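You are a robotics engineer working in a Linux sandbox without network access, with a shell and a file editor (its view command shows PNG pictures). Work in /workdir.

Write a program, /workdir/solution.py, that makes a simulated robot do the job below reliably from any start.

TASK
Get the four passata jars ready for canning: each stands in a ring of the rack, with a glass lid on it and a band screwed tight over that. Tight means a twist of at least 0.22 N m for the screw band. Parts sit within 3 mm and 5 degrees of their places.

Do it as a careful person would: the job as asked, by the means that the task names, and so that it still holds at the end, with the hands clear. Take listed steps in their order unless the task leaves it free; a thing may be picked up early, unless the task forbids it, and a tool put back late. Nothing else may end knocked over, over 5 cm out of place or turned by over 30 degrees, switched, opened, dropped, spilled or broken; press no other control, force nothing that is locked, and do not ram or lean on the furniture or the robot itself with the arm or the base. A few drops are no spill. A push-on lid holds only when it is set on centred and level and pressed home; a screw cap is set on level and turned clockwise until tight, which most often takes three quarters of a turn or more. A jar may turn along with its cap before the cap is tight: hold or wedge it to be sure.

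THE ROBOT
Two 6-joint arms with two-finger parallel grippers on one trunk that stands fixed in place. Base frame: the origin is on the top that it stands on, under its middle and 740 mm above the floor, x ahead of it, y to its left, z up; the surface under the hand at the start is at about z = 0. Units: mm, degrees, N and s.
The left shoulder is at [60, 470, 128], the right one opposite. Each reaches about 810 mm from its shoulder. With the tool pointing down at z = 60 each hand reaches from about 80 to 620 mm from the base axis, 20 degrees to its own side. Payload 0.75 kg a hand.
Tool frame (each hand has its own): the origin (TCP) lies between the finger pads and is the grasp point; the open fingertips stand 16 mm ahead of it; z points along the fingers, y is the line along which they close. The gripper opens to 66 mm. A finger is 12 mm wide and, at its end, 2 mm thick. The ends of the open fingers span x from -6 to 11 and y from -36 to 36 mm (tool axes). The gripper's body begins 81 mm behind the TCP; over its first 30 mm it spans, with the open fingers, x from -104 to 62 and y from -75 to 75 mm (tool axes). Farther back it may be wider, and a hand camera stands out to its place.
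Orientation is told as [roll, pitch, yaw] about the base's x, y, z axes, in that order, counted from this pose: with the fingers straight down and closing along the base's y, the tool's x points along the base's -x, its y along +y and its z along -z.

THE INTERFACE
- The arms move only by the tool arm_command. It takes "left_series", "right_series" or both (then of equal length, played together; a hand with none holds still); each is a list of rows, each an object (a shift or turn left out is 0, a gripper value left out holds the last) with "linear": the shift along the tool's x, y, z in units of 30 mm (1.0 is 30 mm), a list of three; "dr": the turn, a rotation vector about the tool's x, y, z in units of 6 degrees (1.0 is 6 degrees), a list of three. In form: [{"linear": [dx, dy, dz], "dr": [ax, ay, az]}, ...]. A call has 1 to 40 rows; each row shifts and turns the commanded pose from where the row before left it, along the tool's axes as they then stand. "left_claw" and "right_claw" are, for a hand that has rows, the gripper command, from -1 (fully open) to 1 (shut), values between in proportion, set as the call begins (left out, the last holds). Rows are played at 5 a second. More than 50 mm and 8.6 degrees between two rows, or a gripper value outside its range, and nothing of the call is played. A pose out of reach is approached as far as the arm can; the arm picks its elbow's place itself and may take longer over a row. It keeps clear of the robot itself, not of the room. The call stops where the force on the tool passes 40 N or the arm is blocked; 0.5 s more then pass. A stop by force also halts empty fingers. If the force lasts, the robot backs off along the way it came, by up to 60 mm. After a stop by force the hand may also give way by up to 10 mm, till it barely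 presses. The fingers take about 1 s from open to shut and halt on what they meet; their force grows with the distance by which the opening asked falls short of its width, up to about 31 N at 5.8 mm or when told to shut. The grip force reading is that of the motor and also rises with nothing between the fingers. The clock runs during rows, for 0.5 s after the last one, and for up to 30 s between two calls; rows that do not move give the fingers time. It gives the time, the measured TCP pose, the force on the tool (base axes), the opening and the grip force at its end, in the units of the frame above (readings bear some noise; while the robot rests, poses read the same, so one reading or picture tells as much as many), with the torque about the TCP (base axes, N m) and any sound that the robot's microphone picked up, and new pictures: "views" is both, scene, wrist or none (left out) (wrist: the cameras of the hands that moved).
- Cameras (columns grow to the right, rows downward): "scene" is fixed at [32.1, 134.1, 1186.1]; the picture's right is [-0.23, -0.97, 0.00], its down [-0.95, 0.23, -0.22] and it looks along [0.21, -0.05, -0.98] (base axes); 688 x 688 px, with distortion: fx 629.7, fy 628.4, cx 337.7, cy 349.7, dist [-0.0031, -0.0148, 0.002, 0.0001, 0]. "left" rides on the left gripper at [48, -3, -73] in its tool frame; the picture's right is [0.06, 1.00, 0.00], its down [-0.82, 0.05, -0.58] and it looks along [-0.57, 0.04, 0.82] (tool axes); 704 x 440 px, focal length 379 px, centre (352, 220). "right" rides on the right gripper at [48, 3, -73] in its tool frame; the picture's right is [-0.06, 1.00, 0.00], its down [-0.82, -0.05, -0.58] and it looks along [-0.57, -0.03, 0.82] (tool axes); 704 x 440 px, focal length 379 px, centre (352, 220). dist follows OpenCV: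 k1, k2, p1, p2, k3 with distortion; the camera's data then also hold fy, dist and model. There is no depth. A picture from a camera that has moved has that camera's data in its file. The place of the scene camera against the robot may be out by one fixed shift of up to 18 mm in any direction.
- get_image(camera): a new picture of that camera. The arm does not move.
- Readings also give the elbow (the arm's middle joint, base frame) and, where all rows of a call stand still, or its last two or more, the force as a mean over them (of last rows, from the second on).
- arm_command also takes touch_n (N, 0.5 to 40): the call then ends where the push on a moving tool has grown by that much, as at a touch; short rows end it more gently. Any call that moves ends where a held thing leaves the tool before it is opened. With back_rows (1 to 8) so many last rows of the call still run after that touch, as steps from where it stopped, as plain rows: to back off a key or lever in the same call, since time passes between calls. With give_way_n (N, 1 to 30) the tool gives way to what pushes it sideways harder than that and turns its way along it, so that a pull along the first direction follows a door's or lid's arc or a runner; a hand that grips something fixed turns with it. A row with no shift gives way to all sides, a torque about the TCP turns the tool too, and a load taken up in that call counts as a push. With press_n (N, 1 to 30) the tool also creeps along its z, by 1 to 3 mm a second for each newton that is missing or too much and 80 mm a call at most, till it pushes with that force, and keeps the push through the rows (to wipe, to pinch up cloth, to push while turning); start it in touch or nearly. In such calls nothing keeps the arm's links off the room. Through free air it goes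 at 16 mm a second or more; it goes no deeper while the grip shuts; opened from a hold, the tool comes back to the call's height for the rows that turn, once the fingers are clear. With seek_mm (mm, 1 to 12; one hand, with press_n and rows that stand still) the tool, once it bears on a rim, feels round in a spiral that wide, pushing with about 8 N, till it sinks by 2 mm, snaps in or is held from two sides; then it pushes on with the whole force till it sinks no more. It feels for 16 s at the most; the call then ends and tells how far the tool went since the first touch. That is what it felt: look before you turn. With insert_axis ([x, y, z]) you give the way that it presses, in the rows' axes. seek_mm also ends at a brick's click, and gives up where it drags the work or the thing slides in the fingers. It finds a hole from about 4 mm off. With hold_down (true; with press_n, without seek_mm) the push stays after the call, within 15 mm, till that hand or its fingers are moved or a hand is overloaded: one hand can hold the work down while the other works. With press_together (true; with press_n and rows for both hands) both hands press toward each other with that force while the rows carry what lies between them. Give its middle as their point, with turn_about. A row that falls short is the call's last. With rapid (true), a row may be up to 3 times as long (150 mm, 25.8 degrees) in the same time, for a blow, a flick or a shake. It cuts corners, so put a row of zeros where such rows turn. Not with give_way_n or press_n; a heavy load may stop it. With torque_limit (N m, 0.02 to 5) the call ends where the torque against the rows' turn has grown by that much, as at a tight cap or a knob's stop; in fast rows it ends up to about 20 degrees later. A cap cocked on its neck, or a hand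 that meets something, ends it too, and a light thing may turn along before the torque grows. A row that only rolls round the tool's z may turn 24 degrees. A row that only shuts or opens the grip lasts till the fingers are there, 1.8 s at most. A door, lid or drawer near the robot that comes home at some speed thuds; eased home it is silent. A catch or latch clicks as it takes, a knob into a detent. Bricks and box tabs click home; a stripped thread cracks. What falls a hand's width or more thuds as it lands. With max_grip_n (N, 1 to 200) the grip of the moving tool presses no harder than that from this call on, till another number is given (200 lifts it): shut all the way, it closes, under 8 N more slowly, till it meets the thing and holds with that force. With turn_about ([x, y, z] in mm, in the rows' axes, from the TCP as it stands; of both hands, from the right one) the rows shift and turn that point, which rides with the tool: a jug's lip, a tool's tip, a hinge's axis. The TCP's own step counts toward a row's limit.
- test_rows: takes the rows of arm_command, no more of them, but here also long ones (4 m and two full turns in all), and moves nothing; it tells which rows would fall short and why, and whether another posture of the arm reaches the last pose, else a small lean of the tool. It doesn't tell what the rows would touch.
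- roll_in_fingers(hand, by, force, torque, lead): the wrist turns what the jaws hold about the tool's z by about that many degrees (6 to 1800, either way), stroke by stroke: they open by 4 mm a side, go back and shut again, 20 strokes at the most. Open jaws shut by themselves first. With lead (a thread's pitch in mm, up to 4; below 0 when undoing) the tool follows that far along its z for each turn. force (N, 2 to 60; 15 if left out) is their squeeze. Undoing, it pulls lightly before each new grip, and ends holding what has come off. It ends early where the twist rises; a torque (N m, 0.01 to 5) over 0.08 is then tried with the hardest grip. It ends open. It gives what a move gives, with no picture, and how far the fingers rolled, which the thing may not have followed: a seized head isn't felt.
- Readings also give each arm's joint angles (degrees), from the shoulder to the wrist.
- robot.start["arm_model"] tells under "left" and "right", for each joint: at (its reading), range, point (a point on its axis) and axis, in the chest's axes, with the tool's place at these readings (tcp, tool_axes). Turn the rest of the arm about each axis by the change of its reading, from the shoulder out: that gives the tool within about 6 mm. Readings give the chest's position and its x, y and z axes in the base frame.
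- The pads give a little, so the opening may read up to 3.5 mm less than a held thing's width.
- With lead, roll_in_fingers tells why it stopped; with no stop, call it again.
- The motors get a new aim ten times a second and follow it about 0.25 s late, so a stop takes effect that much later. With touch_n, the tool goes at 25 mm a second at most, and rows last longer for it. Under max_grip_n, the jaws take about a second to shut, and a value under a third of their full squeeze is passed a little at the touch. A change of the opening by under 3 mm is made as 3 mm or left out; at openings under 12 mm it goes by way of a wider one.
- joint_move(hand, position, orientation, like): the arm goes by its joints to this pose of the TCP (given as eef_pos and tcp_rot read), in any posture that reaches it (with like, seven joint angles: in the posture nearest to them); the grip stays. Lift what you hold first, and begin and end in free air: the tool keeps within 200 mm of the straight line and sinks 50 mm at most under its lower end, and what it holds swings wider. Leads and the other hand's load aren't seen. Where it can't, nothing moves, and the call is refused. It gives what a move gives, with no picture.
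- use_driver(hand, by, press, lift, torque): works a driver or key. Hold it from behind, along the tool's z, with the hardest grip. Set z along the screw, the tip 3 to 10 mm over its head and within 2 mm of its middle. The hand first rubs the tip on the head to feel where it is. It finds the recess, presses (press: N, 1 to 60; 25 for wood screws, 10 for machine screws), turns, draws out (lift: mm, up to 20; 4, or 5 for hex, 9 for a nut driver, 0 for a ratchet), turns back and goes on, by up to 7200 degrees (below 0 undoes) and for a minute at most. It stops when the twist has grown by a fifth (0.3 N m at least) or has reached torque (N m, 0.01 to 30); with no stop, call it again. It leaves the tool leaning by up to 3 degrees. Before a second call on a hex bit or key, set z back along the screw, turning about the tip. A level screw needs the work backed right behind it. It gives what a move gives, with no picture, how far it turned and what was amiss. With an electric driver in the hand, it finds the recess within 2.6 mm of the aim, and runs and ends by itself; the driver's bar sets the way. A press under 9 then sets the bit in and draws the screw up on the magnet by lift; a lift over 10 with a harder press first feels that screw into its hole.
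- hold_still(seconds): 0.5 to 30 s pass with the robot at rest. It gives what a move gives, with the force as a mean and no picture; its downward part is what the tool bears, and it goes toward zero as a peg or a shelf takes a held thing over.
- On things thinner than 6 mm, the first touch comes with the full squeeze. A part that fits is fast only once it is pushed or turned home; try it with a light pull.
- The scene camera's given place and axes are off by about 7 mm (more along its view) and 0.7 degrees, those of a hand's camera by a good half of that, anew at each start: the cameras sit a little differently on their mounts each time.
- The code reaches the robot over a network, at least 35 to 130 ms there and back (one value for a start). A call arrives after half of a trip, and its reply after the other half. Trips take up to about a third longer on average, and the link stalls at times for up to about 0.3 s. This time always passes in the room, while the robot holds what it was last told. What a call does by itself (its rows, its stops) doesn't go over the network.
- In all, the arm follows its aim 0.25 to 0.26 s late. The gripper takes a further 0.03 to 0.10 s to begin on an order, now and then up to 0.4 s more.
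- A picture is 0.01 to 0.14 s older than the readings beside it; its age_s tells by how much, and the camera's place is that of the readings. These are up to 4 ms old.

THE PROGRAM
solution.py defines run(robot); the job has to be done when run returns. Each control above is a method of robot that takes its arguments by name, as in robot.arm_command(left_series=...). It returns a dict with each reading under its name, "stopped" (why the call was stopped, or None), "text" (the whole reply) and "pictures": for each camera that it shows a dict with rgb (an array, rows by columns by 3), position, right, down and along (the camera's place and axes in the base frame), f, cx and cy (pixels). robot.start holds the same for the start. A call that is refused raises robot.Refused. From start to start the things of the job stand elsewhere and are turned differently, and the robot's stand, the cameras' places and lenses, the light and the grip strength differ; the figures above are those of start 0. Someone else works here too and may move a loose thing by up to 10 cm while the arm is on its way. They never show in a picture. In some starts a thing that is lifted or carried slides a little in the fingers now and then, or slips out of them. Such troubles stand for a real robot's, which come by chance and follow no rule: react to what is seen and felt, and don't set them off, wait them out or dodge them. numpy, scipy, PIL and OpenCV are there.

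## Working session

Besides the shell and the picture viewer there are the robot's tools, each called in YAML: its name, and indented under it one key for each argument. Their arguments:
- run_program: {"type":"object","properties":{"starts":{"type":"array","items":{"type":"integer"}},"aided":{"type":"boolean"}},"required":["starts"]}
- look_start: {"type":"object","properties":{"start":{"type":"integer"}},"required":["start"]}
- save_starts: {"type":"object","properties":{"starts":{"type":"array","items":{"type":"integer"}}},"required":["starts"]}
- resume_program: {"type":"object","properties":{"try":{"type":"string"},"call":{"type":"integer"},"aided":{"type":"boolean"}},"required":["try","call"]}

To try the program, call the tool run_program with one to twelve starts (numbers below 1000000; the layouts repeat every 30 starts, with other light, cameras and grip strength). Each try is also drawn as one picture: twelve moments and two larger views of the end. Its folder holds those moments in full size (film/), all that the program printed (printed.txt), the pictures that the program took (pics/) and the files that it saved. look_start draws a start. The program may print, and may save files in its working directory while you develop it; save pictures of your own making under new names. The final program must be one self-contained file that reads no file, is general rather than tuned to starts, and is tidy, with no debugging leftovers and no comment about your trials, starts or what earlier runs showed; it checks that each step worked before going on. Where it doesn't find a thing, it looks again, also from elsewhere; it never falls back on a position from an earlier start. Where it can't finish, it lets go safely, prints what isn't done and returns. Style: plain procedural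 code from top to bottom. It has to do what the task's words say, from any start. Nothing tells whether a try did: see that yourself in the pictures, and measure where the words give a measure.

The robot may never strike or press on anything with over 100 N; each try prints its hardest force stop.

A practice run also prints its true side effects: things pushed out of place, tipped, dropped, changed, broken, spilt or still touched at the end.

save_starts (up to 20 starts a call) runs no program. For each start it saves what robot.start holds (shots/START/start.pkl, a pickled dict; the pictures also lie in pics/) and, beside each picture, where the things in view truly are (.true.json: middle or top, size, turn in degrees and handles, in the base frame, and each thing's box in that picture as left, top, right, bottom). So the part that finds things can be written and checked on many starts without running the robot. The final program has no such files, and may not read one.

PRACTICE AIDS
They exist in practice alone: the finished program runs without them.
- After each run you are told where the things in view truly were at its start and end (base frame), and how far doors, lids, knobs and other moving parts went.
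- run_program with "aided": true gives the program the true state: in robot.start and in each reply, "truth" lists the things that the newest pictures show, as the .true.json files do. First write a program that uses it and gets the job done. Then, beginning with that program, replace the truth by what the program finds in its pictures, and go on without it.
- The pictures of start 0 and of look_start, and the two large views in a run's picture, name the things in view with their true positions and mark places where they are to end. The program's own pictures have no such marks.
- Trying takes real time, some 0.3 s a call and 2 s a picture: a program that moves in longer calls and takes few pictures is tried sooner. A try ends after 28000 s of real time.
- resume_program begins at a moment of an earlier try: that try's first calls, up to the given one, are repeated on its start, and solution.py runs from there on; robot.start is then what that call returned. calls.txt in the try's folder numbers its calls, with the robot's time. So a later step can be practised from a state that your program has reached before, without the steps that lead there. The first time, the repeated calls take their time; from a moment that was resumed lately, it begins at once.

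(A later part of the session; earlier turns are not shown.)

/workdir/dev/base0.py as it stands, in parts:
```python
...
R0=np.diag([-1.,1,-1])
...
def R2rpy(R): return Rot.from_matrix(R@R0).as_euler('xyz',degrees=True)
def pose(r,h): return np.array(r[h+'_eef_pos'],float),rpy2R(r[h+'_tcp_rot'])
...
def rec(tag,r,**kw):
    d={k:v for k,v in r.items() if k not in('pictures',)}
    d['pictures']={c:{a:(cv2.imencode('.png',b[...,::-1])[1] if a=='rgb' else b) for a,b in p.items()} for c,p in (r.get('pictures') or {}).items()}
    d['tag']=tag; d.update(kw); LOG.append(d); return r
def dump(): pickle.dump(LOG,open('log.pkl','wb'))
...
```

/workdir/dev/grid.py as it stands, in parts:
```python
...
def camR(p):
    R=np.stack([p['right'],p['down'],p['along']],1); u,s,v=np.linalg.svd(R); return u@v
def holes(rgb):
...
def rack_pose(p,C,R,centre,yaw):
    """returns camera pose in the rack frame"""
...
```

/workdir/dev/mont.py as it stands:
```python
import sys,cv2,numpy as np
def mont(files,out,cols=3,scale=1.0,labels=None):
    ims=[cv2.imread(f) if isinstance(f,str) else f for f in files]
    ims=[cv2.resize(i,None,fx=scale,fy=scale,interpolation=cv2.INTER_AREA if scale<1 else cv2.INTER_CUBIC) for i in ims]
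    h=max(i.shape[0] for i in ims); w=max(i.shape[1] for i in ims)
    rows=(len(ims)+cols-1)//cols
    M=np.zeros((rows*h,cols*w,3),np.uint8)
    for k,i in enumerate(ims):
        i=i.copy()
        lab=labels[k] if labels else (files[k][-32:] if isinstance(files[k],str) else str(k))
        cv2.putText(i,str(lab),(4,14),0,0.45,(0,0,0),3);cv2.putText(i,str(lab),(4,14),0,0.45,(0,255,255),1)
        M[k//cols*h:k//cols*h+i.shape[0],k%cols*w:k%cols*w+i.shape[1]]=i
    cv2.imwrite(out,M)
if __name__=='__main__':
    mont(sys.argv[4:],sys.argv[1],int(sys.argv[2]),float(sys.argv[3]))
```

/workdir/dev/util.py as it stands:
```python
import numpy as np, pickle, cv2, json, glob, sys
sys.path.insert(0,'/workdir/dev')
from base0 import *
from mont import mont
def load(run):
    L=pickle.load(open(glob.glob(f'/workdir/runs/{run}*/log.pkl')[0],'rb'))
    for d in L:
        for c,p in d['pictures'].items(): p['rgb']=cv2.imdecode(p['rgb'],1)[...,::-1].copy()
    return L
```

View /workdir/view/a.png

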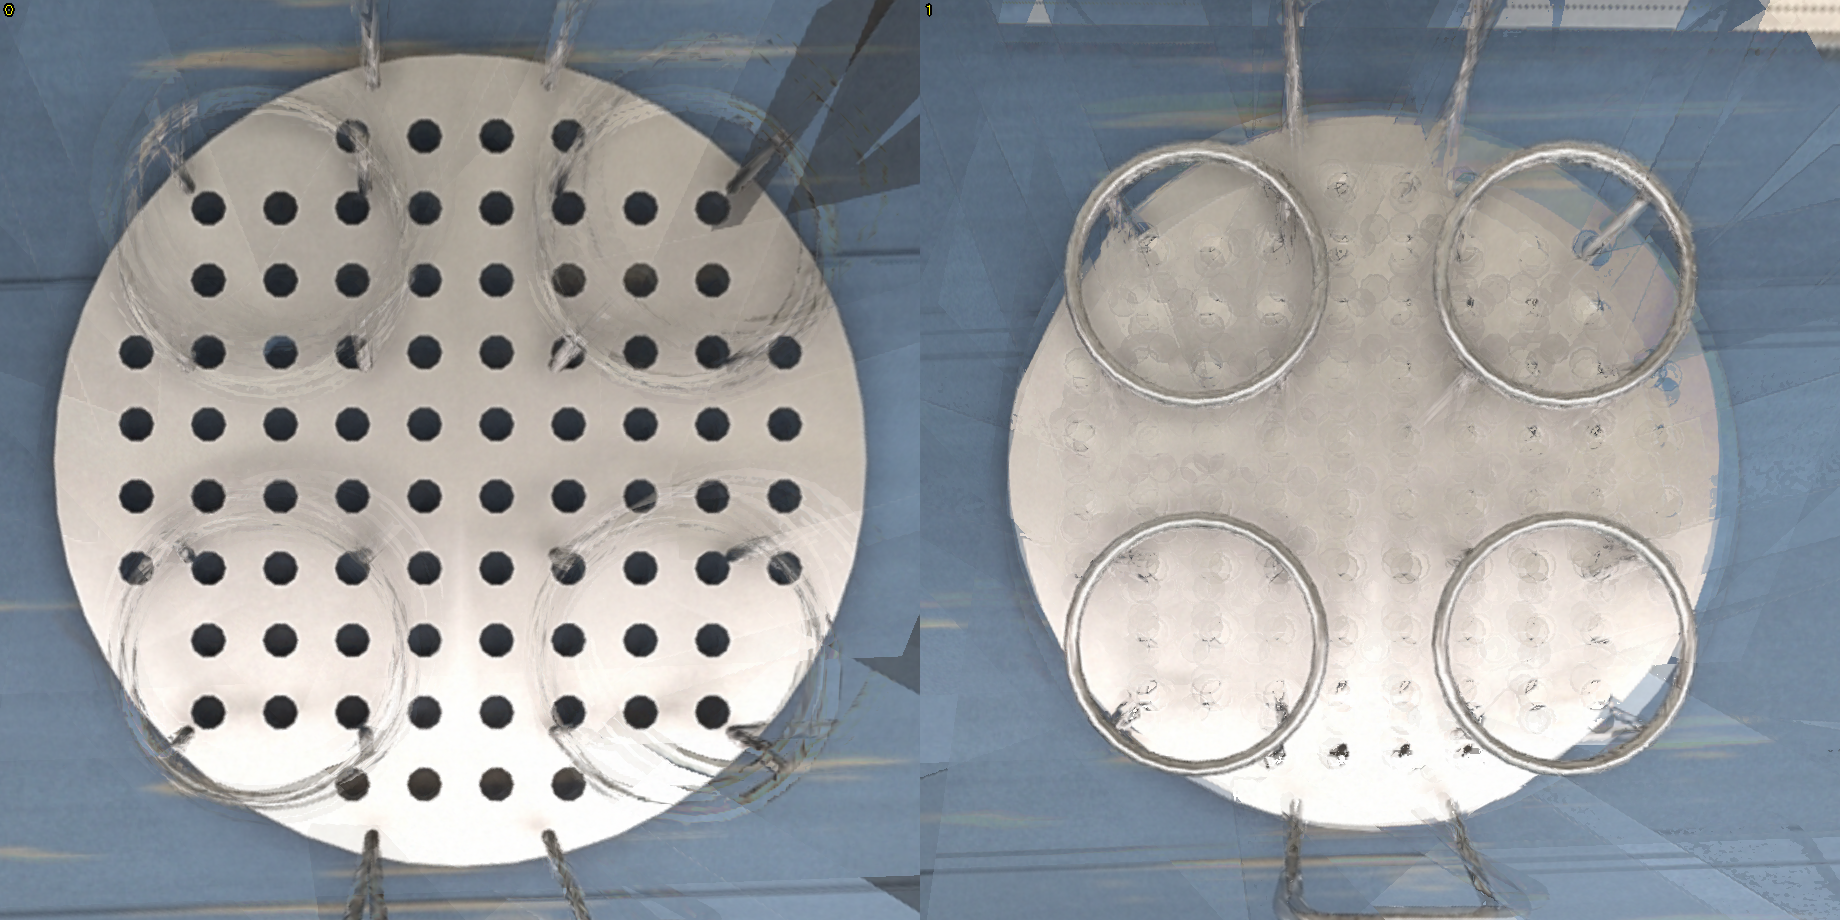

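```bash
cd /workdir; cat >> dev/base0.py <<'E'
SIDE={'left':-1,'right':1}
def rx(a): c,s=np.cos(a),np.sin(a); return np.array([[1,0,0],[0,c,-s],[0,s,c]])
def ry(a): c,s=np.cos(a),np.sin(a); return np.array([[c,0,s],[0,1,0],[-s,0,c]])
def rz(a): c,s=np.cos(a),np.sin(a); return np.array([[c,-s,0],[s,c,0],[0,0,1]])
TOOL=np.array([[0,0,1.],[0,1,0],[-1,0,0]])
UP=np.array([59.55,0,300.]); FORE=300.; HAND=199.7
def fk(h,a,full=False):
    s=SIDE[h]; S=np.array([60.,-470*s,128])
    R1=rz(a[0]); R2=R1@ry(a[1]); E=S+R2@UP; R3=R2@ry(a[2]-np.pi/2); W=E+R3[:,0]*FORE
    R4=R3@rx(a[3]); R5=R4@ry(a[4]); R6=R5@rx(a[5]); P=W+R6[:,0]*HAND
    if full: return P,R6@TOOL,(S,E,W),(R1,R2,R3,R4,R5,R6)
    return P,R6@TOOL
def ik(h,P,R):
    s=SIDE[h]; S=np.array([60.,-470*s,128]); W=P-R[:,2]*HAND-S
    a0=np.arctan2(W[1],W[0]); r=np.hypot(W[0],W[1]); d=np.hypot(r,W[2]); U=np.linalg.norm(UP); off=np.arctan2(UP[0],UP[2])
    c=(d*d-U*U-FORE**2)/(2*U*FORE)
    if abs(c)>1: return None
    bend=np.arccos(c)
    a1=np.arctan2(r,W[2])-np.arctan2(FORE*np.sin(bend),U+FORE*np.cos(bend))-off; a2=bend+off
    M=(rz(a0)@ry(a1+a2-np.pi/2)).T@R@TOOL.T
    a4=np.arccos(np.clip(M[0,0],-1,1)); a3=np.arctan2(M[1,0],-M[2,0]); a5=np.arctan2(M[0,1],M[0,2])
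    return np.array([a0,a1,a2,a3,a4,a5])
def q2a(h,q): s=SIDE[h]; return np.radians([s*q[0],q[1],q[3],s*q[4],q[5],s*q[6]])
def a2q(h,a): s=SIDE[h]; a=np.degrees(a); return [float(x) for x in (s*a[0],a[1],0,a[2],s*a[3],a[4],s*a[5])]
E
cd dev; python3 - <<'E'
from util import *
for d in load('003')[-16::3]:
  for h in SIDE:
    a=q2a(h,d[h+'_joint angles']); P,R=fk(h,a); p,r=pose(d,h)
    print(P-p,Rot.from_matrix(R@r.T).as_rotvec(degrees=True),np.degrees(ik(h,p,r)-a))
E
cd ..; cat dev/base0.py > solution.py; cat >> solution.py <<'E'
def run(robot):
    r=rec('start',robot.start)
    rack=[t for t in r['truth'] if t['name']=='canning rack'][0]; c=np.array(rack['centre'][:2]+[0.])
    rng=np.random.default_rng(int(c[0]))
    def jm(h,P,R,**kw):
        a=ik(h,np.array(P,float),R)
        return rec('jm',robot.joint_move(hand=h,position=list(map(float,P)),orientation=list(map(float,R2rpy(R))),like=a2q(h,a)),cmd=(P,R),hand=h)
    park={'left':[300,560,330],'right':[300,-560,330]}
    for h in SIDE: jm(h,park[h],R0)
    rec('scene',robot.get_image(camera='scene'))
    for h in SIDE:
        n=0
        for k in range(20000):
            R=Rot.from_rotvec(np.r_[rng.normal(0,17,2),0],degrees=True).as_matrix()@rz(rng.uniform(-np.pi,np.pi))@R0
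            if -R[2,2]<0.7: continue
            view=R@np.array([-.7,0,.71])
            if view[2]>-.55: continue
            z=rng.uniform(140,250)
            P=c+np.r_[rng.normal(0,30,2),0]-view*((z+73)/-view[2])-R@[48,0,-73]
            a=ik(h,P,R)
            if a is None or P[2]<135 or P[0]>420 or P[0]<150: continue
            W=P-R[:,2]*HAND
            if W[0]>440 or W[0]<170: continue
            ad=np.degrees(a)
            if ad[2]<25 or ad[1]>65 or abs(ad[3])>80 or ad[4]>120 or ad[4]<15 or abs(ad[5])>165: continue
            try: jm(h,P,R)
            except robot.Refused as e: print('refused',e); continue
            r=rec('pic',robot.arm_command(**{h+'_series':[Z]*2},views='wrist'),hand=h)
            n+=1
            if n==22: break
        print(h,n)
        jm(h,park[h],R0)
    dump()
E
```

```text
[ 0.04  0.02 -0.42] [-0.01  0.04 -0.07] [-0.01 -0.04 -0.02  0.01  0.02 -0.09]
[-0.12 -0.03 -0.28] [0.05 0.07 0.01] [ 0.06 -0.01 -0.05 -0.07  0.    0.06]
[0.32 0.05 0.3 ] [-0.05 -0.09 -0.06] [-0.01  0.04  0.01 -0.07  0.05 -0.07]
[-0.02  0.07 -0.08] [0.05 0.07 0.11] [ 0.05 -0.03  0.01 -0.07 -0.02  0.15]
[-0.04 -0.11  0.04] [ 0.02  0.06 -0.05] [ 0.   -0.06  0.09  0.02 -0.1  -0.02]
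[-0.4   0.09  0.16] [0.05 0.07 0.11] [ 0.    0.03  0.01 -0.07 -0.09  0.1 ]
[-0.46 -0.26 -0.41] [ 0.05  0.06 -0.12] [ 0.06 -0.06  0.01  0.01 -0.03 -0.07]
[-0.3   0.19  0.26] [0.05 0.07 0.11] [-0.01  0.    0.05 -0.07 -0.1   0.09]
[ 0.07  0.1  -0.07] [ 0.08  0.05 -0.04] [-0.02 -0.04  0.07  0.   -0.11 -0.07]
[-0.3   0.19  0.36] [0.05 0.07 0.11] [-0.01 -0.    0.07 -0.07 -0.12  0.09]
[ 0.25 -0.02 -0.16] [0.01 0.01 0.04] [-0.02 -0.05  0.02 -0.05  0.02  0.06]
[-0.07 -0.04  0.26] [-0.05  0.07  0.01] [-0.02 -0.05  0.08  0.02 -0.12 -0.01]
```

run_program:
  starts: [2,4,9,15]
  aided: true

```text
start 2: the program ran to its end; ended at 139 s after 93 calls; force stops 0; side effects: none; picture: runs/004_start2/film.png
truly, at the start (base frame, mm): canning rack middle [353.0, -89.0, 31.0], turned -78.0 degrees; passata jar middle [331.0, 114.0, 48.0], turned -100.0 degrees; glass lid middle [274.0, -479.0, 8.0], turned -14.0 degrees; passata jar middle [212.0, 276.0, 48.0], turned 31.0 degrees; glass lid middle [514.0, -587.0, 8.0], turned 27.0 degrees; passata jar middle [315.0, 238.0, 48.0], turned -37.0 degrees; glass lid middle [448.0, -423.0, 8.0], turned -65.0 degrees; passata jar middle [111.0, 44.0, 48.0], turned -152.0 degrees; glass lid middle [171.0, -85.0, 8.0], turned 4.0 degrees; screw band middle [65.0, -120.0, 11.0], turned -63.0 degrees; screw band middle [349.0, -607.0, 11.0], turned 173.0 degrees; screw band middle [241.0, -303.0, 11.0], turned -78.0 degrees; screw band middle [346.0, -279.0, 11.0], turned 39.0 degrees; canner load leaflet middle [615.0, -37.0, 133.0], turned -93.0 degrees
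truly, at the end (base frame, mm): canning rack middle [353.0, -89.0, 31.0], turned -78.0 degrees; passata jar middle [331.0, 114.0, 48.0], turned -100.0 degrees; glass lid middle [274.0, -479.0, 8.0], turned -14.0 degrees; passata jar middle [212.0, 276.0, 48.0], turned 31.0 degrees; glass lid middle [514.0, -587.0, 8.0], turned 27.0 degrees; passata jar middle [315.0, 238.0, 48.0], turned -37.0 degrees; glass lid middle [448.0, -423.0, 8.0], turned -65.0 degrees; passata jar middle [111.0, 44.0, 48.0], turned -152.0 degrees; glass lid middle [171.0, -85.0, 8.0], turned 4.0 degrees; screw band middle [65.0, -120.0, 11.0], turned -63.0 degrees; screw band middle [349.0, -607.0, 11.0], turned 173.0 degrees; screw band middle [241.0, -303.0, 11.0], turned -78.0 degrees; screw band middle [346.0, -279.0, 11.0], turned 39.0 degrees; canner pot middle [595.0, 385.0, 80.0], turned -90.0 degrees
left 22
right 22

start 4: the program ran to its end; ended at 133 s after 93 calls; force stops 0; side effects: none; picture: runs/004_start4/film.png
truly, at the start (base frame, mm): canning rack middle [302.0, 39.0, 31.0], turned -88.0 degrees; passata jar middle [140.0, 165.0, 48.0], turned -96.0 degrees; glass lid middle [138.0, -328.0, 8.0], turned 132.0 degrees; passata jar middle [335.0, 334.0, 48.0], turned -24.0 degrees; glass lid middle [114.0, -143.0, 8.0], turned -160.0 degrees; passata jar middle [403.0, 219.0, 48.0], turned -144.0 degrees; glass lid middle [206.0, -228.0, 8.0], turned -97.0 degrees; passata jar middle [203.0, 329.0, 48.0], turned -12.0 degrees; glass lid middle [465.0, -312.0, 8.0], turned 35.0 degrees; screw band middle [245.0, -138.0, 11.0], turned -63.0 degrees; screw band middle [382.0, -166.0, 11.0], turned -4.0 degrees; screw band middle [323.0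, -256.0, 11.0], turned 78.0 degrees; screw band middle [395.0, -409.0, 11.0], turned -116.0 degrees; canner load leaflet middle [608.0, 36.0, 133.0], turned -95.0 degrees
truly, at the end (base frame, mm): canning rack middle [302.0, 39.0, 31.0], turned -88.0 degrees; passata jar middle [140.0, 165.0, 48.0], turned -96.0 degrees; glass lid middle [138.0, -328.0, 8.0], turned 132.0 degrees; passata jar middle [335.0, 334.0, 48.0], turned -24.0 degrees; glass lid middle [114.0, -143.0, 8.0], turned -160.0 degrees; passata jar middle [403.0, 219.0, 48.0], turned -144.0 degrees; glass lid middle [206.0, -228.0, 8.0], turned -97.0 degrees; glass lid middle [465.0, -312.0, 8.0], turned 35.0 degrees; screw band middle [245.0, -138.0, 11.0], turned -63.0 degrees; screw band middle [382.0, -166.0, 11.0], turned -4.0 degrees; screw band middle [323.0, -256.0, 11.0], turned 78.0 degrees; screw band middle [395.0, -409.0, 11.0], turned -116.0 degrees; canner pot middle [595.0, 485.0, 80.0], turned -90.0 degrees
left 22
right 22

start 9: the program ran to its end; ended at 138 s after 93 calls; force stops 0; side effects: none; picture: runs/004_start9/film.png
truly, at the start (base frame, mm): canning rack middle [208.0, -76.0, 31.0], turned 80.0 degrees; passata jar middle [141.0, 136.0, 48.0], turned 118.0 degrees; glass lid middle [403.0, -98.0, 8.0], turned 36.0 degrees; passata jar middle [267.0, 242.0, 48.0], turned 146.0 degrees; glass lid middle [347.0, -499.0, 8.0], turned -170.0 degrees; passata jar middle [298.0, 114.0, 48.0], turned -111.0 degrees; glass lid middle [175.0, -254.0, 8.0], turned -87.0 degrees; passata jar middle [431.0, 132.0, 48.0], turned -118.0 degrees; glass lid middle [523.0, -452.0, 8.0], turned 76.0 degrees; screw band middle [420.0, -298.0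, 11.0], turned -159.0 degrees; screw band middle [172.0, -569.0, 11.0], turned -167.0 degrees; screw band middle [269.0, -350.0, 11.0], turned -6.0 degrees; screw band middle [90.0, -337.0, 11.0], turned -43.0 degrees; canner pot middle [595.0, 385.0, 80.0], turned -90.0 degrees
truly, at the end (base frame, mm): canning rack middle [208.0, -76.0, 31.0], turned 80.0 degrees; passata jar middle [141.0, 136.0, 48.0], turned 118.0 degrees; glass lid middle [403.0, -98.0, 8.0], turned 36.0 degrees; passata jar middle [267.0, 242.0, 48.0], turned 146.0 degrees; glass lid middle [347.0, -499.0, 8.0], turned -170.0 degrees; passata jar middle [298.0, 114.0, 48.0], turned -111.0 degrees; glass lid middle [175.0, -254.0, 8.0], turned -87.0 degrees; passata jar middle [431.0, 132.0, 48.0], turned -118.0 degrees; glass lid middle [523.0, -452.0, 8.0], turned 76.0 degrees; screw band middle [420.0, -298.0, 11.0], turned -159.0 degrees; screw band middle [172.0, -569.0, 11.0], turned -167.0 degrees; screw band middle [269.0, -350.0, 11.0], turned -6.0 degrees; screw band middle [90.0, -337.0, 11.0], turned -43.0 degrees; canner pot middle [595.0, 385.0, 80.0], turned -90.0 degrees
left 22
right 22

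start 15: the program ran to its end; ended at 138 s after 93 calls; force stops 0; side effects: none; picture: runs/004_start15/film.png
truly, at the start (base frame, mm): canning rack middle [214.0, 23.0, 31.0], turned -6.0 degrees; passata jar middle [-14.0, 327.0, 48.0], turned -58.0 degrees; glass lid middle [54.0, 189.0, 8.0], turned -29.0 degrees; passata jar middle [249.0, 261.0, 48.0], turned 119.0 degrees; glass lid middle [387.0, -205.0, 8.0], turned 148.0 degrees; passata jar middle [89.0, 284.0, 48.0], turned 135.0 degrees; glass lid middle [407.0, -70.0, 8.0], turned 110.0 degrees; passata jar middle [376.0, 220.0, 48.0], turned 67.0 degrees; glass lid middle [137.0, -289.0, 8.0], turned -80.0 degrees; screw band middle [286.0, -204.0, 11.0], turned -127.0 degrees; screw band middle [397.0, 126.0, 11.0], turned -59.0 degrees; screw band middle [382.0, 37.0, 11.0], turned 82.0 degrees; screw band middle [260.0, -380.0, 11.0], turned -29.0 degrees; canner load leaflet middle [561.0, 43.0, 133.0], turned -89.0 degrees
truly, at the end (base frame, mm): canning rack middle [214.0, 23.0, 31.0], turned -6.0 degrees; passata jar middle [-14.0, 327.0, 48.0], turned -58.0 degrees; glass lid middle [54.0, 189.0, 8.0], turned -29.0 degrees; passata jar middle [249.0, 261.0, 48.0], turned 119.0 degrees; glass lid middle [387.0, -205.0, 8.0], turned 148.0 degrees; passata jar middle [89.0, 284.0, 48.0], turned 135.0 degrees; glass lid middle [407.0, -70.0, 8.0], turned 110.0 degrees; passata jar middle [376.0, 220.0, 48.0], turned 67.0 degrees; glass lid middle [137.0, -289.0, 8.0], turned -80.0 degrees; screw band middle [286.0, -204.0, 11.0], turned -127.0 degrees; screw band middle [397.0, 126.0, 11.0], turned -59.0 degrees; screw band middle [382.0, 37.0, 11.0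], turned 82.0 degrees; screw band middle [260.0, -380.0, 11.0], turned -29.0 degrees; canner pot middle [545.0, 535.0, 80.0], turned -90.0 degrees
left 22
right 22
```

```bash
cd /workdir/dev; cat > cal1.py <<'E'
from grid import *
D=[]
for run in ('004_start2','004_start4','004_start9','004_start15'):
    L=load(run); rack=[t for t in L[0]['truth'] if t['name']=='canning rack'][0]
    for d in L:
        if d['tag']!='pic': continue
        h=d['hand']; p=d['pictures'][h]; p['cx']-=.5;p['cy']-=.5; R=camR(p)
        g=rack_pose(p,p['position'],R,rack['centre'],rack['yaw'])
        if g is None or g['margin']<8 or len(g['X'])<20: print(run,'skip',g and (g['margin'],len(g['X']))); continue
        tp,tR=pose(d,h)
        a=ik(h,tp,tR); a0=q2a(h,d[h+'_joint angles'])
        D.append(dict(run=run,h=h,a=a,a0=a0,C=g['C'],R=g['R'],X=g['X'],uv=g['uv'],rms=g['rms'],rack=np.array(rack['centre'][:2]+[rack['yaw']]),Cr=p['position'],Rr=R,tp=tp,tR=tR,F=d[h+'_contact_force'],T=d[h+'_ft_torque']))
pickle.dump(D,open('cal1.pkl','wb'))
print(len(D),np.median([d['rms'] for d in D]))
E
python3 cal1.py; cat > cal2.py <<'E'
from grid import *
D=pickle.load(open('cal1.pkl','rb'))
def rv(R): return Rot.from_matrix(R).as_rotvec()
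def grav(h,a):
    P,R,(S,E,W),Rs=fk(h,a,True)
    g=np.array([0,0,-9.81e-3])
    H=W+Rs[5][:,0]*90-R[:,0]*10
    ms=[(0.8,S+(E-S)*.7,1),(0.3,E+(W-E)*.35,2),(0.45,E+(W-E)*.85,2),(0.1,W+Rs[5][:,0]*45,4),(0.6,H,5)]
    ax=[(S,np.array([0,0,1.])),(S,Rs[0][:,1]),(E,Rs[0][:,1]),(W,Rs[3][:,0]),(W,Rs[4][:,1]),(W,Rs[5][:,0])]
    return np.array([sum(np.cross(c-o,m*g)@u for m,c,k in ms if k>=j) for j,(o,u) in enumerate(ax)])
for d in D: d['tau']=grav(d['h'],d['a'])
groups=sorted({(d['run'],d['h']) for d in D})
def fit(G,mode):
    mC=np.mean([d['tR'].T@(d['Cr']-d['tp']) for d in G],0); mR=Rot.from_matrix([d['tR'].T@d['Rr'] for d in G]).mean().as_matrix()
    def res(x):
        out=[]
        for d in G:
            a=d['a']+np.radians(x[:6])
            if 'c' in mode: a=a+np.radians(x[12:18])*d['tau']
            if 'b' in mode: a=a+np.radians(x[18:24])*np.tanh(d['tau']/.03)
            P,R=fk(d['h'],a)
            C=P+R@(mC+x[6:9]); Rc=R@Rot.from_rotvec(x[9:12],degrees=True).as_matrix()@mR
            Rz=rz(np.radians(d['rack'][2]+x[24])); Cw=Rz@d['C']+[*d['rack'][:2],0]+x[25:28]; Rw=Rz@d['R']
            out.append(np.r_[C-Cw,np.degrees(rv(Rc@Rw.T))*3])
        return np.r_[np.ravel(out),x[:6]*.05,x[6:9]*.1,x[9:12]*1,x[12:24]*.02,x[24]*2,x[25:27]*2,x[27]*.3]
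    s=least_squares(res,np.zeros(28)); r=s.fun[:6*len(G)].reshape(-1,6)
    return s.x,r
if __name__=='__main__':
  for mode in ('','c','cb'):
    print('mode',mode)
    for g in groups:
        G=[d for d in D if (d['run'],d['h'])==g]
        x,r=fit(G,mode)
        print(g[0][4:],g[1][0],'rms %.2f %.2f'%(np.sqrt((r[:,:3]**2).mean()),np.sqrt((r[:,3:]**2).mean())/3),'o',x[:6],'m',x[6:12],'c' ,x[13:18] if mode else '',x[19:24] if 'b' in mode else '','z%.1f'%x[27])
E
python3 cal2.py
```

```text
004_start2 skip None
004_start2 skip None
004_start2 skip (np.float64(71.86560153961182), 16)
004_start2 skip None
004_start2 skip None
004_start2 skip (np.float64(48.22384071350098), 17)
004_start2 skip None
004_start2 skip None
004_start2 skip (np.float64(61.46458625793457), 14)
004_start2 skip None
004_start4 skip (np.float64(69.8649549484253), 14)
004_start4 skip None
004_start4 skip None
004_start4 skip None
004_start4 skip None
004_start4 skip None
004_start4 skip (np.float64(67.25317573547363), 15)
004_start4 skip None
004_start4 skip None
004_start4 skip None
004_start4 skip None
004_start4 skip None
004_start9 skip None
004_start9 skip None
004_start9 skip None
004_start9 skip None
004_start9 skip (np.float64(71.13633632659912), 19)
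004_start9 skip None
004_start9 skip None
004_start9 skip None
004_start9 skip None
004_start9 skip None
004_start9 skip None
004_start15 skip None
004_start15 skip (np.float64(67.75141334533691), 16)
004_start15 skip None
004_start15 skip None
004_start15 skip None
004_start15 skip None
004_start15 skip None
004_start15 skip None
004_start15 skip (np.float64(74.32732391357422), 19)
004_start15 skip None
004_start15 skip None
004_start15 skip None
004_start15 skip None
004_start15 skip (np.float64(65.65123653411865), 18)
004_start15 skip (np.float64(68.52968883514404), 16)
004_start15 skip None
004_start15 skip (np.float64(65.09493637084961), 19)
004_start15 skip None
004_start15 skip None
124 0.13614986934782694
mode 
start15 l rms 0.47 0.07 o [ 0.23 -0.54 -0.02 -1.72 -0.5  -2.91] m [ 3.19 -3.37 -1.24  0.1  -0.2   0.02] c   z4.5
start15 r rms 1.02 0.10 o [-1.16 -1.13  0.47  5.22 -0.82  0.81] m [ 1.43  1.94 -1.09 -0.29 -0.05 -0.01] c   z5.1
start2 l rms 0.81 0.13 o [ 1.23  0.88 -0.85 -0.31  3.7   2.46] m [-0.49  4.12  6.07  0.48 -0.09 -0.03] c   z-3.5
start2 r rms 0.40 0.06 o [ 0.68 -0.27  0.21 -0.86 -0.98  0.42] m [ 3.01  2.79 -0.55  0.23  0.31 -0.02] c   z3.3
start4 l rms 0.20 0.04 o [-0.26  0.1  -0.02  0.75 -0.1  -2.19] m [-6.86  2.25  2.93  0.21 -0.04 -0.02] c   z2.3
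start4 r rms 0.52 0.08 o [ 0.8   0.78 -0.66 -3.41  0.98  2.14] m [-0.05 -1.33 -4.99 -0.28 -0.05  0.02] c   z-1.0
start9 l rms 0.21 0.04 o [ 0.83 -0.23  0.21 -1.92  0.51 -1.03] m [-7.15  2.75  8.93 -0.23  0.06 -0.02] c   z3.0
start9 r rms 0.52 0.07 o [-1.26 -0.55  0.5   3.39  0.05 -2.46] m [-5.57  0.83  2.04  0.16 -0.16 -0.02] c   z3.0
mode c
start15 l rms 0.45 0.07 o [ 0.23 -0.69 -0.18 -1.72 -0.52 -2.93] m [ 3.17 -3.43 -1.19  0.14 -0.17  0.02] c [ 0.02  0.06  0.35 -0.35  3.16]  z4.6
start15 r rms 0.86 0.13 o [-1.21 -2.1   2.49  5.24 -0.79  1.  ] m [ 0.84  2.23 -0.09 -0.39  0.01 -0.02] c [ 0.11 -0.54  0.43 -0.    3.13]  z5.3
start2 l rms 0.75 0.11 o [ 1.23  1.28 -0.55 -0.34  3.58  2.48] m [-0.51  4.12  6.66  0.49 -0.06 -0.03] c [-0.05 -0.06  1.13  0.01 -3.54]  z-5.0
start2 r rms 0.37 0.06 o [ 0.68 -0.5   0.93 -0.84 -0.96  0.39] m [ 2.92  2.72 -0.19  0.23  0.35 -0.02] c [ 0.03 -0.2   0.37  0.35  0.6 ]  z3.1
start4 l rms 0.19 0.04 o [-0.26  0.19 -0.04  0.75 -0.12 -2.18] m [-6.81  2.26  2.77  0.21 -0.05 -0.02] c [-0.01  0.   -0.03 -0.2   0.43]  z2.3
start4 r rms 0.46 0.08 o [ 0.8   1.34 -0.26 -3.41  0.84  2.16] m [-0.03 -1.36 -4.94 -0.29 -0.04  0.02] c [-0.07 -0.1   0.23  0.14 -4.07]  z-2.0
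start9 l rms 0.20 0.04 o [ 0.83 -0.31  0.34 -1.92  0.49 -1.05] m [-7.2   2.72  9.12 -0.21  0.07 -0.02] c [ 0.01 -0.03  0.12  0.07 -1.52]  z2.9
start9 r rms 0.49 0.08 o [-1.28 -0.9   0.33  3.41  0.12 -2.38] m [-5.69  0.88  2.44  0.11 -0.13 -0.02] c [0.04 0.05 0.21 0.06 0.24]  z3.3
mode cb
start15 l rms 0.45 0.07 o [ 0.23 -0.1  -0.02 -1.72 -0.52 -2.94] m [ 3.17 -3.43 -1.18  0.14 -0.17  0.02] c [ 0.01  0.05  0.39 -0.68  0.38] [-0.59 -0.14 -0.01  0.05  0.1 ] z4.6
start15 r rms 0.85 0.13 o [-1.21 -0.3   0.37  5.19 -0.83  1.03] m [ 0.78  2.28 -0.02 -0.41  0.   -0.02] c [ 0.11 -0.59 -0.41  0.7  -5.64] [-1.83  2.32  0.15 -0.09  0.28] z5.3
start2 l rms 0.74 0.11 o [ 1.23  0.18 -0.11 -0.35  3.58  2.47] m [-0.49  4.13  6.64  0.48 -0.05 -0.03] c [-0.05 -0.    1.84 -0.19 -8.23] [ 1.1  -0.66 -0.11  0.03  0.15] z-5.0
start2 r rms 0.37 0.06 o [ 0.68 -0.07  0.13 -0.84 -0.96  0.4 ] m [ 2.92  2.72 -0.18  0.23  0.34 -0.02] c [ 0.03 -0.2   0.32  0.47  1.47] [-0.43  0.8   0.   -0.02 -0.03] z3.1
start4 l rms 0.19 0.04 o [-0.26  0.03 -0.01  0.76 -0.12 -2.17] m [-6.82  2.26  2.77  0.21 -0.06 -0.02] c [-0.01  0.01  0.09 -0.03 -0.05] [ 0.16 -0.06 -0.02 -0.03  0.02] z2.3
start4 r rms 0.46 0.08 o [ 0.8   0.19 -0.04 -3.41  0.84  2.15] m [-0.01 -1.36 -4.95 -0.29 -0.03  0.02] c [-0.07 -0.09  0.08  0.06 -6.68] [ 1.16 -0.25  0.03  0.01  0.09] z-2.0
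start9 l rms 0.20 0.04 o [ 0.83 -0.04  0.05 -1.93  0.5  -1.05] m [-7.21  2.7   9.12 -0.21  0.06 -0.02] c [ 0.01 -0.04 -0.17  0.05 -5.92] [-0.27  0.33  0.04  0.    0.16] z2.9
start9 r rms 0.49 0.08 o [-1.28 -0.12  0.04  3.41  0.12 -2.38] m [-5.71  0.86  2.47  0.11 -0.13 -0.02] c [0.04 0.06 0.22 0.44 0.73] [-0.78  0.25 -0.   -0.06 -0.02] z3.3
```

```bash
cd /workdir/dev; cat > cal3.py <<'E'
from cal2 import *
def fk2(h,a,e):
    s=SIDE[h]; S=np.array([60.,-470*s,128])
    R1=Rot.from_rotvec([e[0],e[1],0],degrees=True).as_matrix()@rz(a[0]); R2=R1@ry(a[1]); E=S+R2@(UP*(1+e[2]/300)); R3=R2@ry(a[2]-np.pi/2); W=E+R3@[FORE+e[3],e[4],e[5]]
    R4=R3@rx(a[3]); R5=R4@ry(a[4]); R6=R5@rx(a[5]); P=W+R6[:,0]*HAND+R5@[0,e[6],e[7]]
    return P,R6@TOOL
def fit(G,free):
    mC=np.mean([d['tR'].T@(d['Cr']-d['tp']) for d in G],0); mR=Rot.from_matrix([d['tR'].T@d['Rr'] for d in G]).mean().as_matrix()
    def res(y):
        x=np.zeros(30); x[list(range(16))+free]=y
        out=[]
        for d in G:
            a=d['a']+np.radians(x[:6])
            P,R=fk2(d['h'],a,x[16:24])
            C=P+R@(mC+x[6:9]); Rc=R@Rot.from_rotvec(x[9:12],degrees=True).as_matrix()@mR
            Rz=rz(np.radians(d['rack'][2]+x[12])); Cw=Rz@d['C']*(1+x[24]/100)+[*d['rack'][:2],0]+x[13:16]; Rw=Rz@d['R']
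            out.append(np.r_[C-Cw,np.degrees(rv(Rc@Rw.T))*3])
        return np.r_[np.ravel(out),x[:6]*.02,x[6:9]*.02,x[9:12]*.3,x[16:]*.03,x[12]*1,x[13:15]*1,x[15]*.05]
    s=least_squares(res,np.zeros(16+len(free))); r=s.fun[:6*len(G)].reshape(-1,6)
    return s.x,r
for free in ([],[16,17],[18,19],[20,21,22,23],[24],[16,17,18,19]):
    print('free',free)
    for g in groups:
        G=[d for d in D if (d['run'],d['h'])==g]
        x,r=fit(G,free)
        print(g[0][9:],g[1][0],len(G),'rms %.2f %.2f'%(np.sqrt((r[:,:3]**2).mean()),np.sqrt((r[:,3:]**2).mean())/3),'m',x[6:9],'rack',x[12:16],x[16:])
E
python3 cal3.py
```

```text
free []
15 l 14 rms 0.40 0.07 m [ 3.46 -3.39 -1.85] rack [-0.08  0.37 -1.03  5.52] []
15 r 11 rms 0.73 0.09 m [ 2.03  1.87 -2.21] rack [0.71 1.05 3.11 6.6 ] []
2 l 15 rms 0.70 0.12 m [-0.27  4.05  5.85] rack [ 1.12 -1.2   2.06 -2.06] []
2 r 19 rms 0.31 0.06 m [ 3.09  2.82 -0.96] rack [0.17 0.93 1.17 3.51] []
4 l 17 rms 0.19 0.04 m [-6.78  2.27  2.7 ] rack [-0.39 -0.13  0.32  2.98] []
4 r 15 rms 0.40 0.07 m [ 0.15 -1.27 -5.16] rack [-0.82 -0.86 -1.61  0.1 ] []
9 l 17 rms 0.20 0.04 m [-7.02  2.73  8.57] rack [ 0.2   0.02 -0.16  3.93] []
9 r 16 rms 0.34 0.07 m [-5.47  0.98  1.62] rack [-0.18  0.78  2.15  3.85] []
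free [16, 17]
15 l 14 rms 0.25 0.05 m [ 3.09 -3.32 -1.36] rack [-0.37  0.47 -1.23  4.27] [-0.35  0.3 ]
15 r 11 rms 0.68 0.06 m [ 1.56  1.99 -1.37] rack [0.87 0.97 2.78 5.24] [0.62 0.23]
2 l 15 rms 0.52 0.07 m [0.2  4.01 4.89] rack [ 0.9  -1.32  2.35 -0.96] [0.63 0.99]
2 r 19 rms 0.31 0.06 m [ 3.    2.85 -0.81] rack [0.17 0.91 1.15 3.32] [ 0.14 -0.09]
4 l 17 rms 0.19 0.04 m [-6.79  2.28  2.73] rack [-0.39 -0.13  0.33  2.96] [-0.03 -0.03]
4 r 15 rms 0.35 0.05 m [ 0.44 -1.35 -5.71] rack [-0.72 -0.85 -1.61  0.73] [-0.65  0.59]
9 l 17 rms 0.19 0.04 m [-6.99  2.73  8.53] rack [ 0.22  0.02 -0.16  4.04] [ 0.04 -0.04]
9 r 16 rms 0.30 0.06 m [-5.83  0.76  2.42] rack [-0.04  0.71  1.89  2.26] [ 0.82 -0.37]
free [18, 19]
15 l 14 rms 0.37 0.07 m [ 4.16 -3.38 -3.33] rack [-0.13  0.06 -0.11  5.01] [-1.53 -1.14]
15 r 11 rms 0.40 0.07 m [ 4.39  1.68 -7.13] rack [0.69 0.26 0.57 4.72] [-5.42 -4.17]
2 l 15 rms 0.68 0.12 m [-0.78  4.07  6.85] rack [ 1.11 -0.47  0.67  0.54] [1.8  1.72]
2 r 19 rms 0.30 0.06 m [ 3.58  2.82 -2.07] rack [0.19 0.31 0.36 3.31] [-0.95 -1.16]
4 l 17 rms 0.19 0.04 m [-6.89  2.27  2.97] rack [-0.39  0.03  0.04  2.84] [0.13 0.43]
4 r 15 rms 0.32 0.07 m [-0.36 -1.33 -3.77] rack [-0.75 -0.21 -0.26  1.1 ] [1.23 2.28]
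9 l 17 rms 0.19 0.04 m [-7.06  2.71  8.68] rack [ 0.22  0.   -0.1   4.38] [ 0.34 -0.23]
9 r 16 rms 0.27 0.06 m [-4.28  1.16 -1.08] rack [-0.17  0.16  0.49  3.61] [-2.75 -1.93]
free [20, 21, 22, 23]
15 l 14 rms 0.38 0.06 m [ 3.39 -3.45 -1.78] rack [-0.19  0.38 -1.04  6.54] [1.26 1.44 0.32 0.08]
15 r 11 rms 0.70 0.07 m [ 2.63  1.92 -3.84] rack [0.91 0.9  2.56 7.7 ] [-2.49  0.92 -0.59 -2.39]
2 l 15 rms 0.66 0.10 m [-0.4   3.99  6.11] rack [ 0.93 -0.74  1.24 -2.81] [ 3.38 -2.25  0.24  2.16]
2 r 19 rms 0.31 0.05 m [ 3.18  2.78 -1.18] rack [0.2  0.78 0.98 3.51] [-0.86  0.05  0.78 -0.57]
4 l 17 rms 0.19 0.04 m [-6.83  2.27  2.82] rack [-0.42 -0.07  0.23  3.07] [ 0.5   0.18 -0.09  0.32]
4 r 15 rms 0.38 0.06 m [-0.1  -1.24 -4.41] rack [-0.72 -0.62 -1.13 -0.99] [-1.47 -1.7  -0.22  1.96]
9 l 17 rms 0.19 0.04 m [-7.    2.73  8.52] rack [ 0.21  0.01 -0.13  3.9 ] [-0.55  0.08  0.34 -0.13]
9 r 16 rms 0.35 0.06 m [-5.42  1.03  1.42] rack [-0.15  0.57  1.57  3.83] [-0.34  0.49 -0.66 -1.27]
free [24]
15 l 14 rms 0.40 0.07 m [ 3.39 -3.39 -1.79] rack [-0.08  0.36 -1.02  5.53] [-0.03]
15 r 11 rms 0.73 0.08 m [ 0.42  1.86 -0.53] rack [0.67 0.96 2.82 7.16] [-0.9]
2 l 15 rms 0.66 0.12 m [1.64 4.09 4.1 ] rack [ 1.11 -1.05  1.79 -2.46] [0.9]
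2 r 19 rms 0.31 0.06 m [ 2.69  2.82 -0.57] rack [0.16 0.9  1.13 3.56] [-0.18]
4 l 17 rms 0.19 0.04 m [-6.77  2.27  2.69] rack [-0.39 -0.13  0.32  2.98] [0.]
4 r 15 rms 0.39 0.07 m [ 0.87 -1.28 -5.79] rack [-0.85 -0.82 -1.52 -0.16] [0.41]
9 l 17 rms 0.19 0.04 m [-7.46  2.73  9.  ] rack [ 0.2   0.01 -0.1   4.09] [-0.24]
9 r 16 rms 0.34 0.07 m [-5.43  0.98  1.57] rack [-0.18  0.78  2.15  3.84] [0.02]
free [16, 17, 18, 19]
15 l 14 rms 0.19 0.05 m [ 3.6  -3.34 -2.47] rack [-0.38  0.12 -0.22  4.48] [-0.28  0.42 -0.65 -1.68]
15 r 11 rms 0.40 0.06 m [ 4.02  1.74 -6.43] rack [0.73 0.27 0.58 4.5 ] [ 0.24  0.07 -4.9  -4.04]
2 l 15 rms 0.42 0.07 m [-0.17  4.06  5.55] rack [ 0.81 -0.35  0.5   1.3 ] [0.88 1.28 0.93 3.14]
2 r 19 rms 0.30 0.05 m [ 3.51  2.83 -1.95] rack [0.22 0.28 0.32 3.29] [ 0.14 -0.04 -0.89 -1.23]
4 l 17 rms 0.18 0.04 m [-6.91  2.27  3.  ] rack [-0.39  0.03  0.04  2.83] [-0.02 -0.03  0.15  0.43]
4 r 15 rms 0.24 0.05 m [-0.11 -1.42 -4.22] rack [-0.61 -0.16 -0.19  1.69] [-0.58  0.64  1.23  2.47]
9 l 17 rms 0.19 0.04 m [-7.04  2.71  8.66] rack [ 0.24  0.   -0.09  4.41] [ 0.01 -0.05  0.31 -0.23]
9 r 16 rms 0.24 0.05 m [-4.69  0.99 -0.14] rack [-0.11  0.13  0.4   2.87] [ 0.61 -0.33 -2.24 -1.9 ]
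```

```bash
cd /workdir/dev; cat > t1.py <<'E'
from grid import *
ims=[]
for run in ('004_start2','004_start4','004_start9','004_start15'):
    L=load(run); rack=[t for t in L[0]['truth'] if t['name']=='canning rack'][0]; n=0
    for d in L:
        if d['tag']!='pic': continue
        h=d['hand']; p=d['pictures'][h]; R=camR(p)
        g=rack_pose(p,p['position'],R,rack['centre'],rack['yaw'])
        if g is None and n<2:
            n+=1; im=p['rgb'][...,::-1].copy()
            for x,y,a in holes(p['rgb']): cv2.circle(im,(int(x),int(y)),2,(0,0,255),-1)
            ims.append(im)
mont(ims[:6],'/workdir/view/a.png',3,0.9)
E
python3 t1.py
```

```text
(no output)
```

View /workdir/view/a.png

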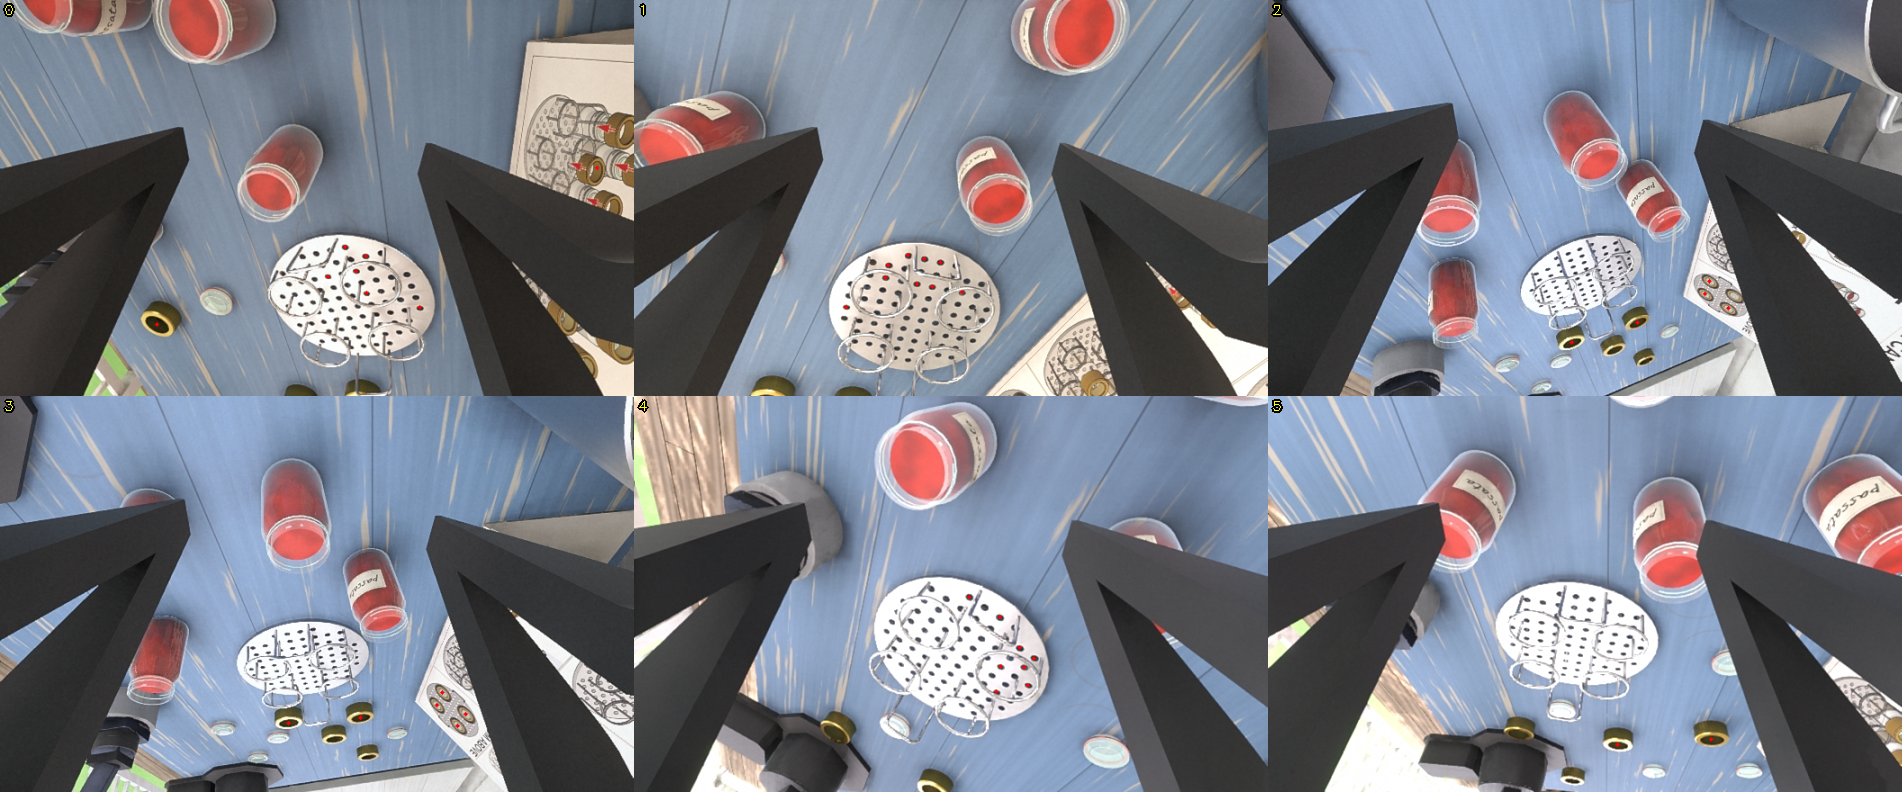

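```bash
cd /workdir/dev; cat > t2.py <<'E'
from cal2 import *
for run in ('004_start2','004_start4','004_start9','004_start15'):
    L=pickle.load(open(glob.glob(f'/workdir/runs/{run}*/log.pkl')[0],'rb'))
    for h in SIDE:
        E=[];T=[];Dn=[];prev=None;F=[]
        for i,d in enumerate(L):
            if d['tag']=='jm' and d['hand']==h:
                ac=ik(h,np.array(d['cmd'][0],float),d['cmd'][1])
                if prev is not None and i+1<len(L) and L[i+1]['tag']=='pic':
                    am=ik(h,*pose(L[i+1],h)); E.append(np.degrees(am-ac)); T.append(grav(h,ac)); Dn.append(np.sign(ac-prev)*(abs(ac-prev)>.03))
                prev=ac
        E,T,Dn=map(np.array,(E,T,Dn)); s=''
        for j in range(6):
            A=np.c_[T[:,j],Dn[:,j]] if j else Dn[:,:1]; x=np.linalg.lstsq(A,E[:,j],rcond=None)[0]
            s+=' %s %.2f |'%(x,np.std(A@x-E[:,j]))
        print(run[9:],h[0],s)
E
python3 t2.py
```

```text
2 l  [-0.27] 0.15 | [ 0.17 -0.76] 0.23 | [ 0.14 -0.52] 0.22 | [ 1.46 -0.06] 0.13 | [ 0.56 -0.11] 0.20 | [-2.04 -0.31] 0.18 |
2 r  [-0.22] 0.09 | [ 0.15 -0.62] 0.19 | [ 0.16 -0.37] 0.31 | [ 1.22 -0.12] 0.08 | [ 0.62 -0.07] 0.20 | [-5.81 -0.33] 0.17 |
4 l  [-0.24] 0.08 | [ 0.15 -0.56] 0.15 | [ 0.18 -0.44] 0.14 | [ 1.02 -0.13] 0.13 | [ 0.73 -0.1 ] 0.12 | [-0.81 -0.38] 0.16 |
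4 r  [-0.2] 0.14 | [ 0.15 -0.56] 0.16 | [ 0.16 -0.41] 0.12 | [ 0.95 -0.14] 0.13 | [ 0.52 -0.08] 0.14 | [-0.46 -0.23] 0.19 |
9 l  [-0.23] 0.11 | [ 0.15 -0.66] 0.17 | [ 0.17 -0.51] 0.21 | [ 0.89 -0.13] 0.12 | [ 1.27 -0.08] 0.14 | [ 5.11 -0.34] 0.13 |
9 r  [-0.22] 0.11 | [ 0.15 -0.45] 0.18 | [ 0.14 -0.42] 0.20 | [ 1.33 -0.08] 0.11 | [ 1.08 -0.08] 0.14 | [ 0.25 -0.32] 0.12 |
15 l  [-0.24] 0.09 | [ 0.15 -0.58] 0.15 | [ 0.18 -0.44] 0.17 | [ 0.92 -0.12] 0.11 | [ 0.85 -0.12] 0.12 | [ 1.94 -0.32] 0.14 |
15 r  [-0.24] 0.11 | [ 0.15 -0.63] 0.19 | [ 0.15 -0.45] 0.18 | [ 1.43 -0.09] 0.14 | [ 0.61 -0.07] 0.21 | [-0.28 -0.29] 0.12 |
```

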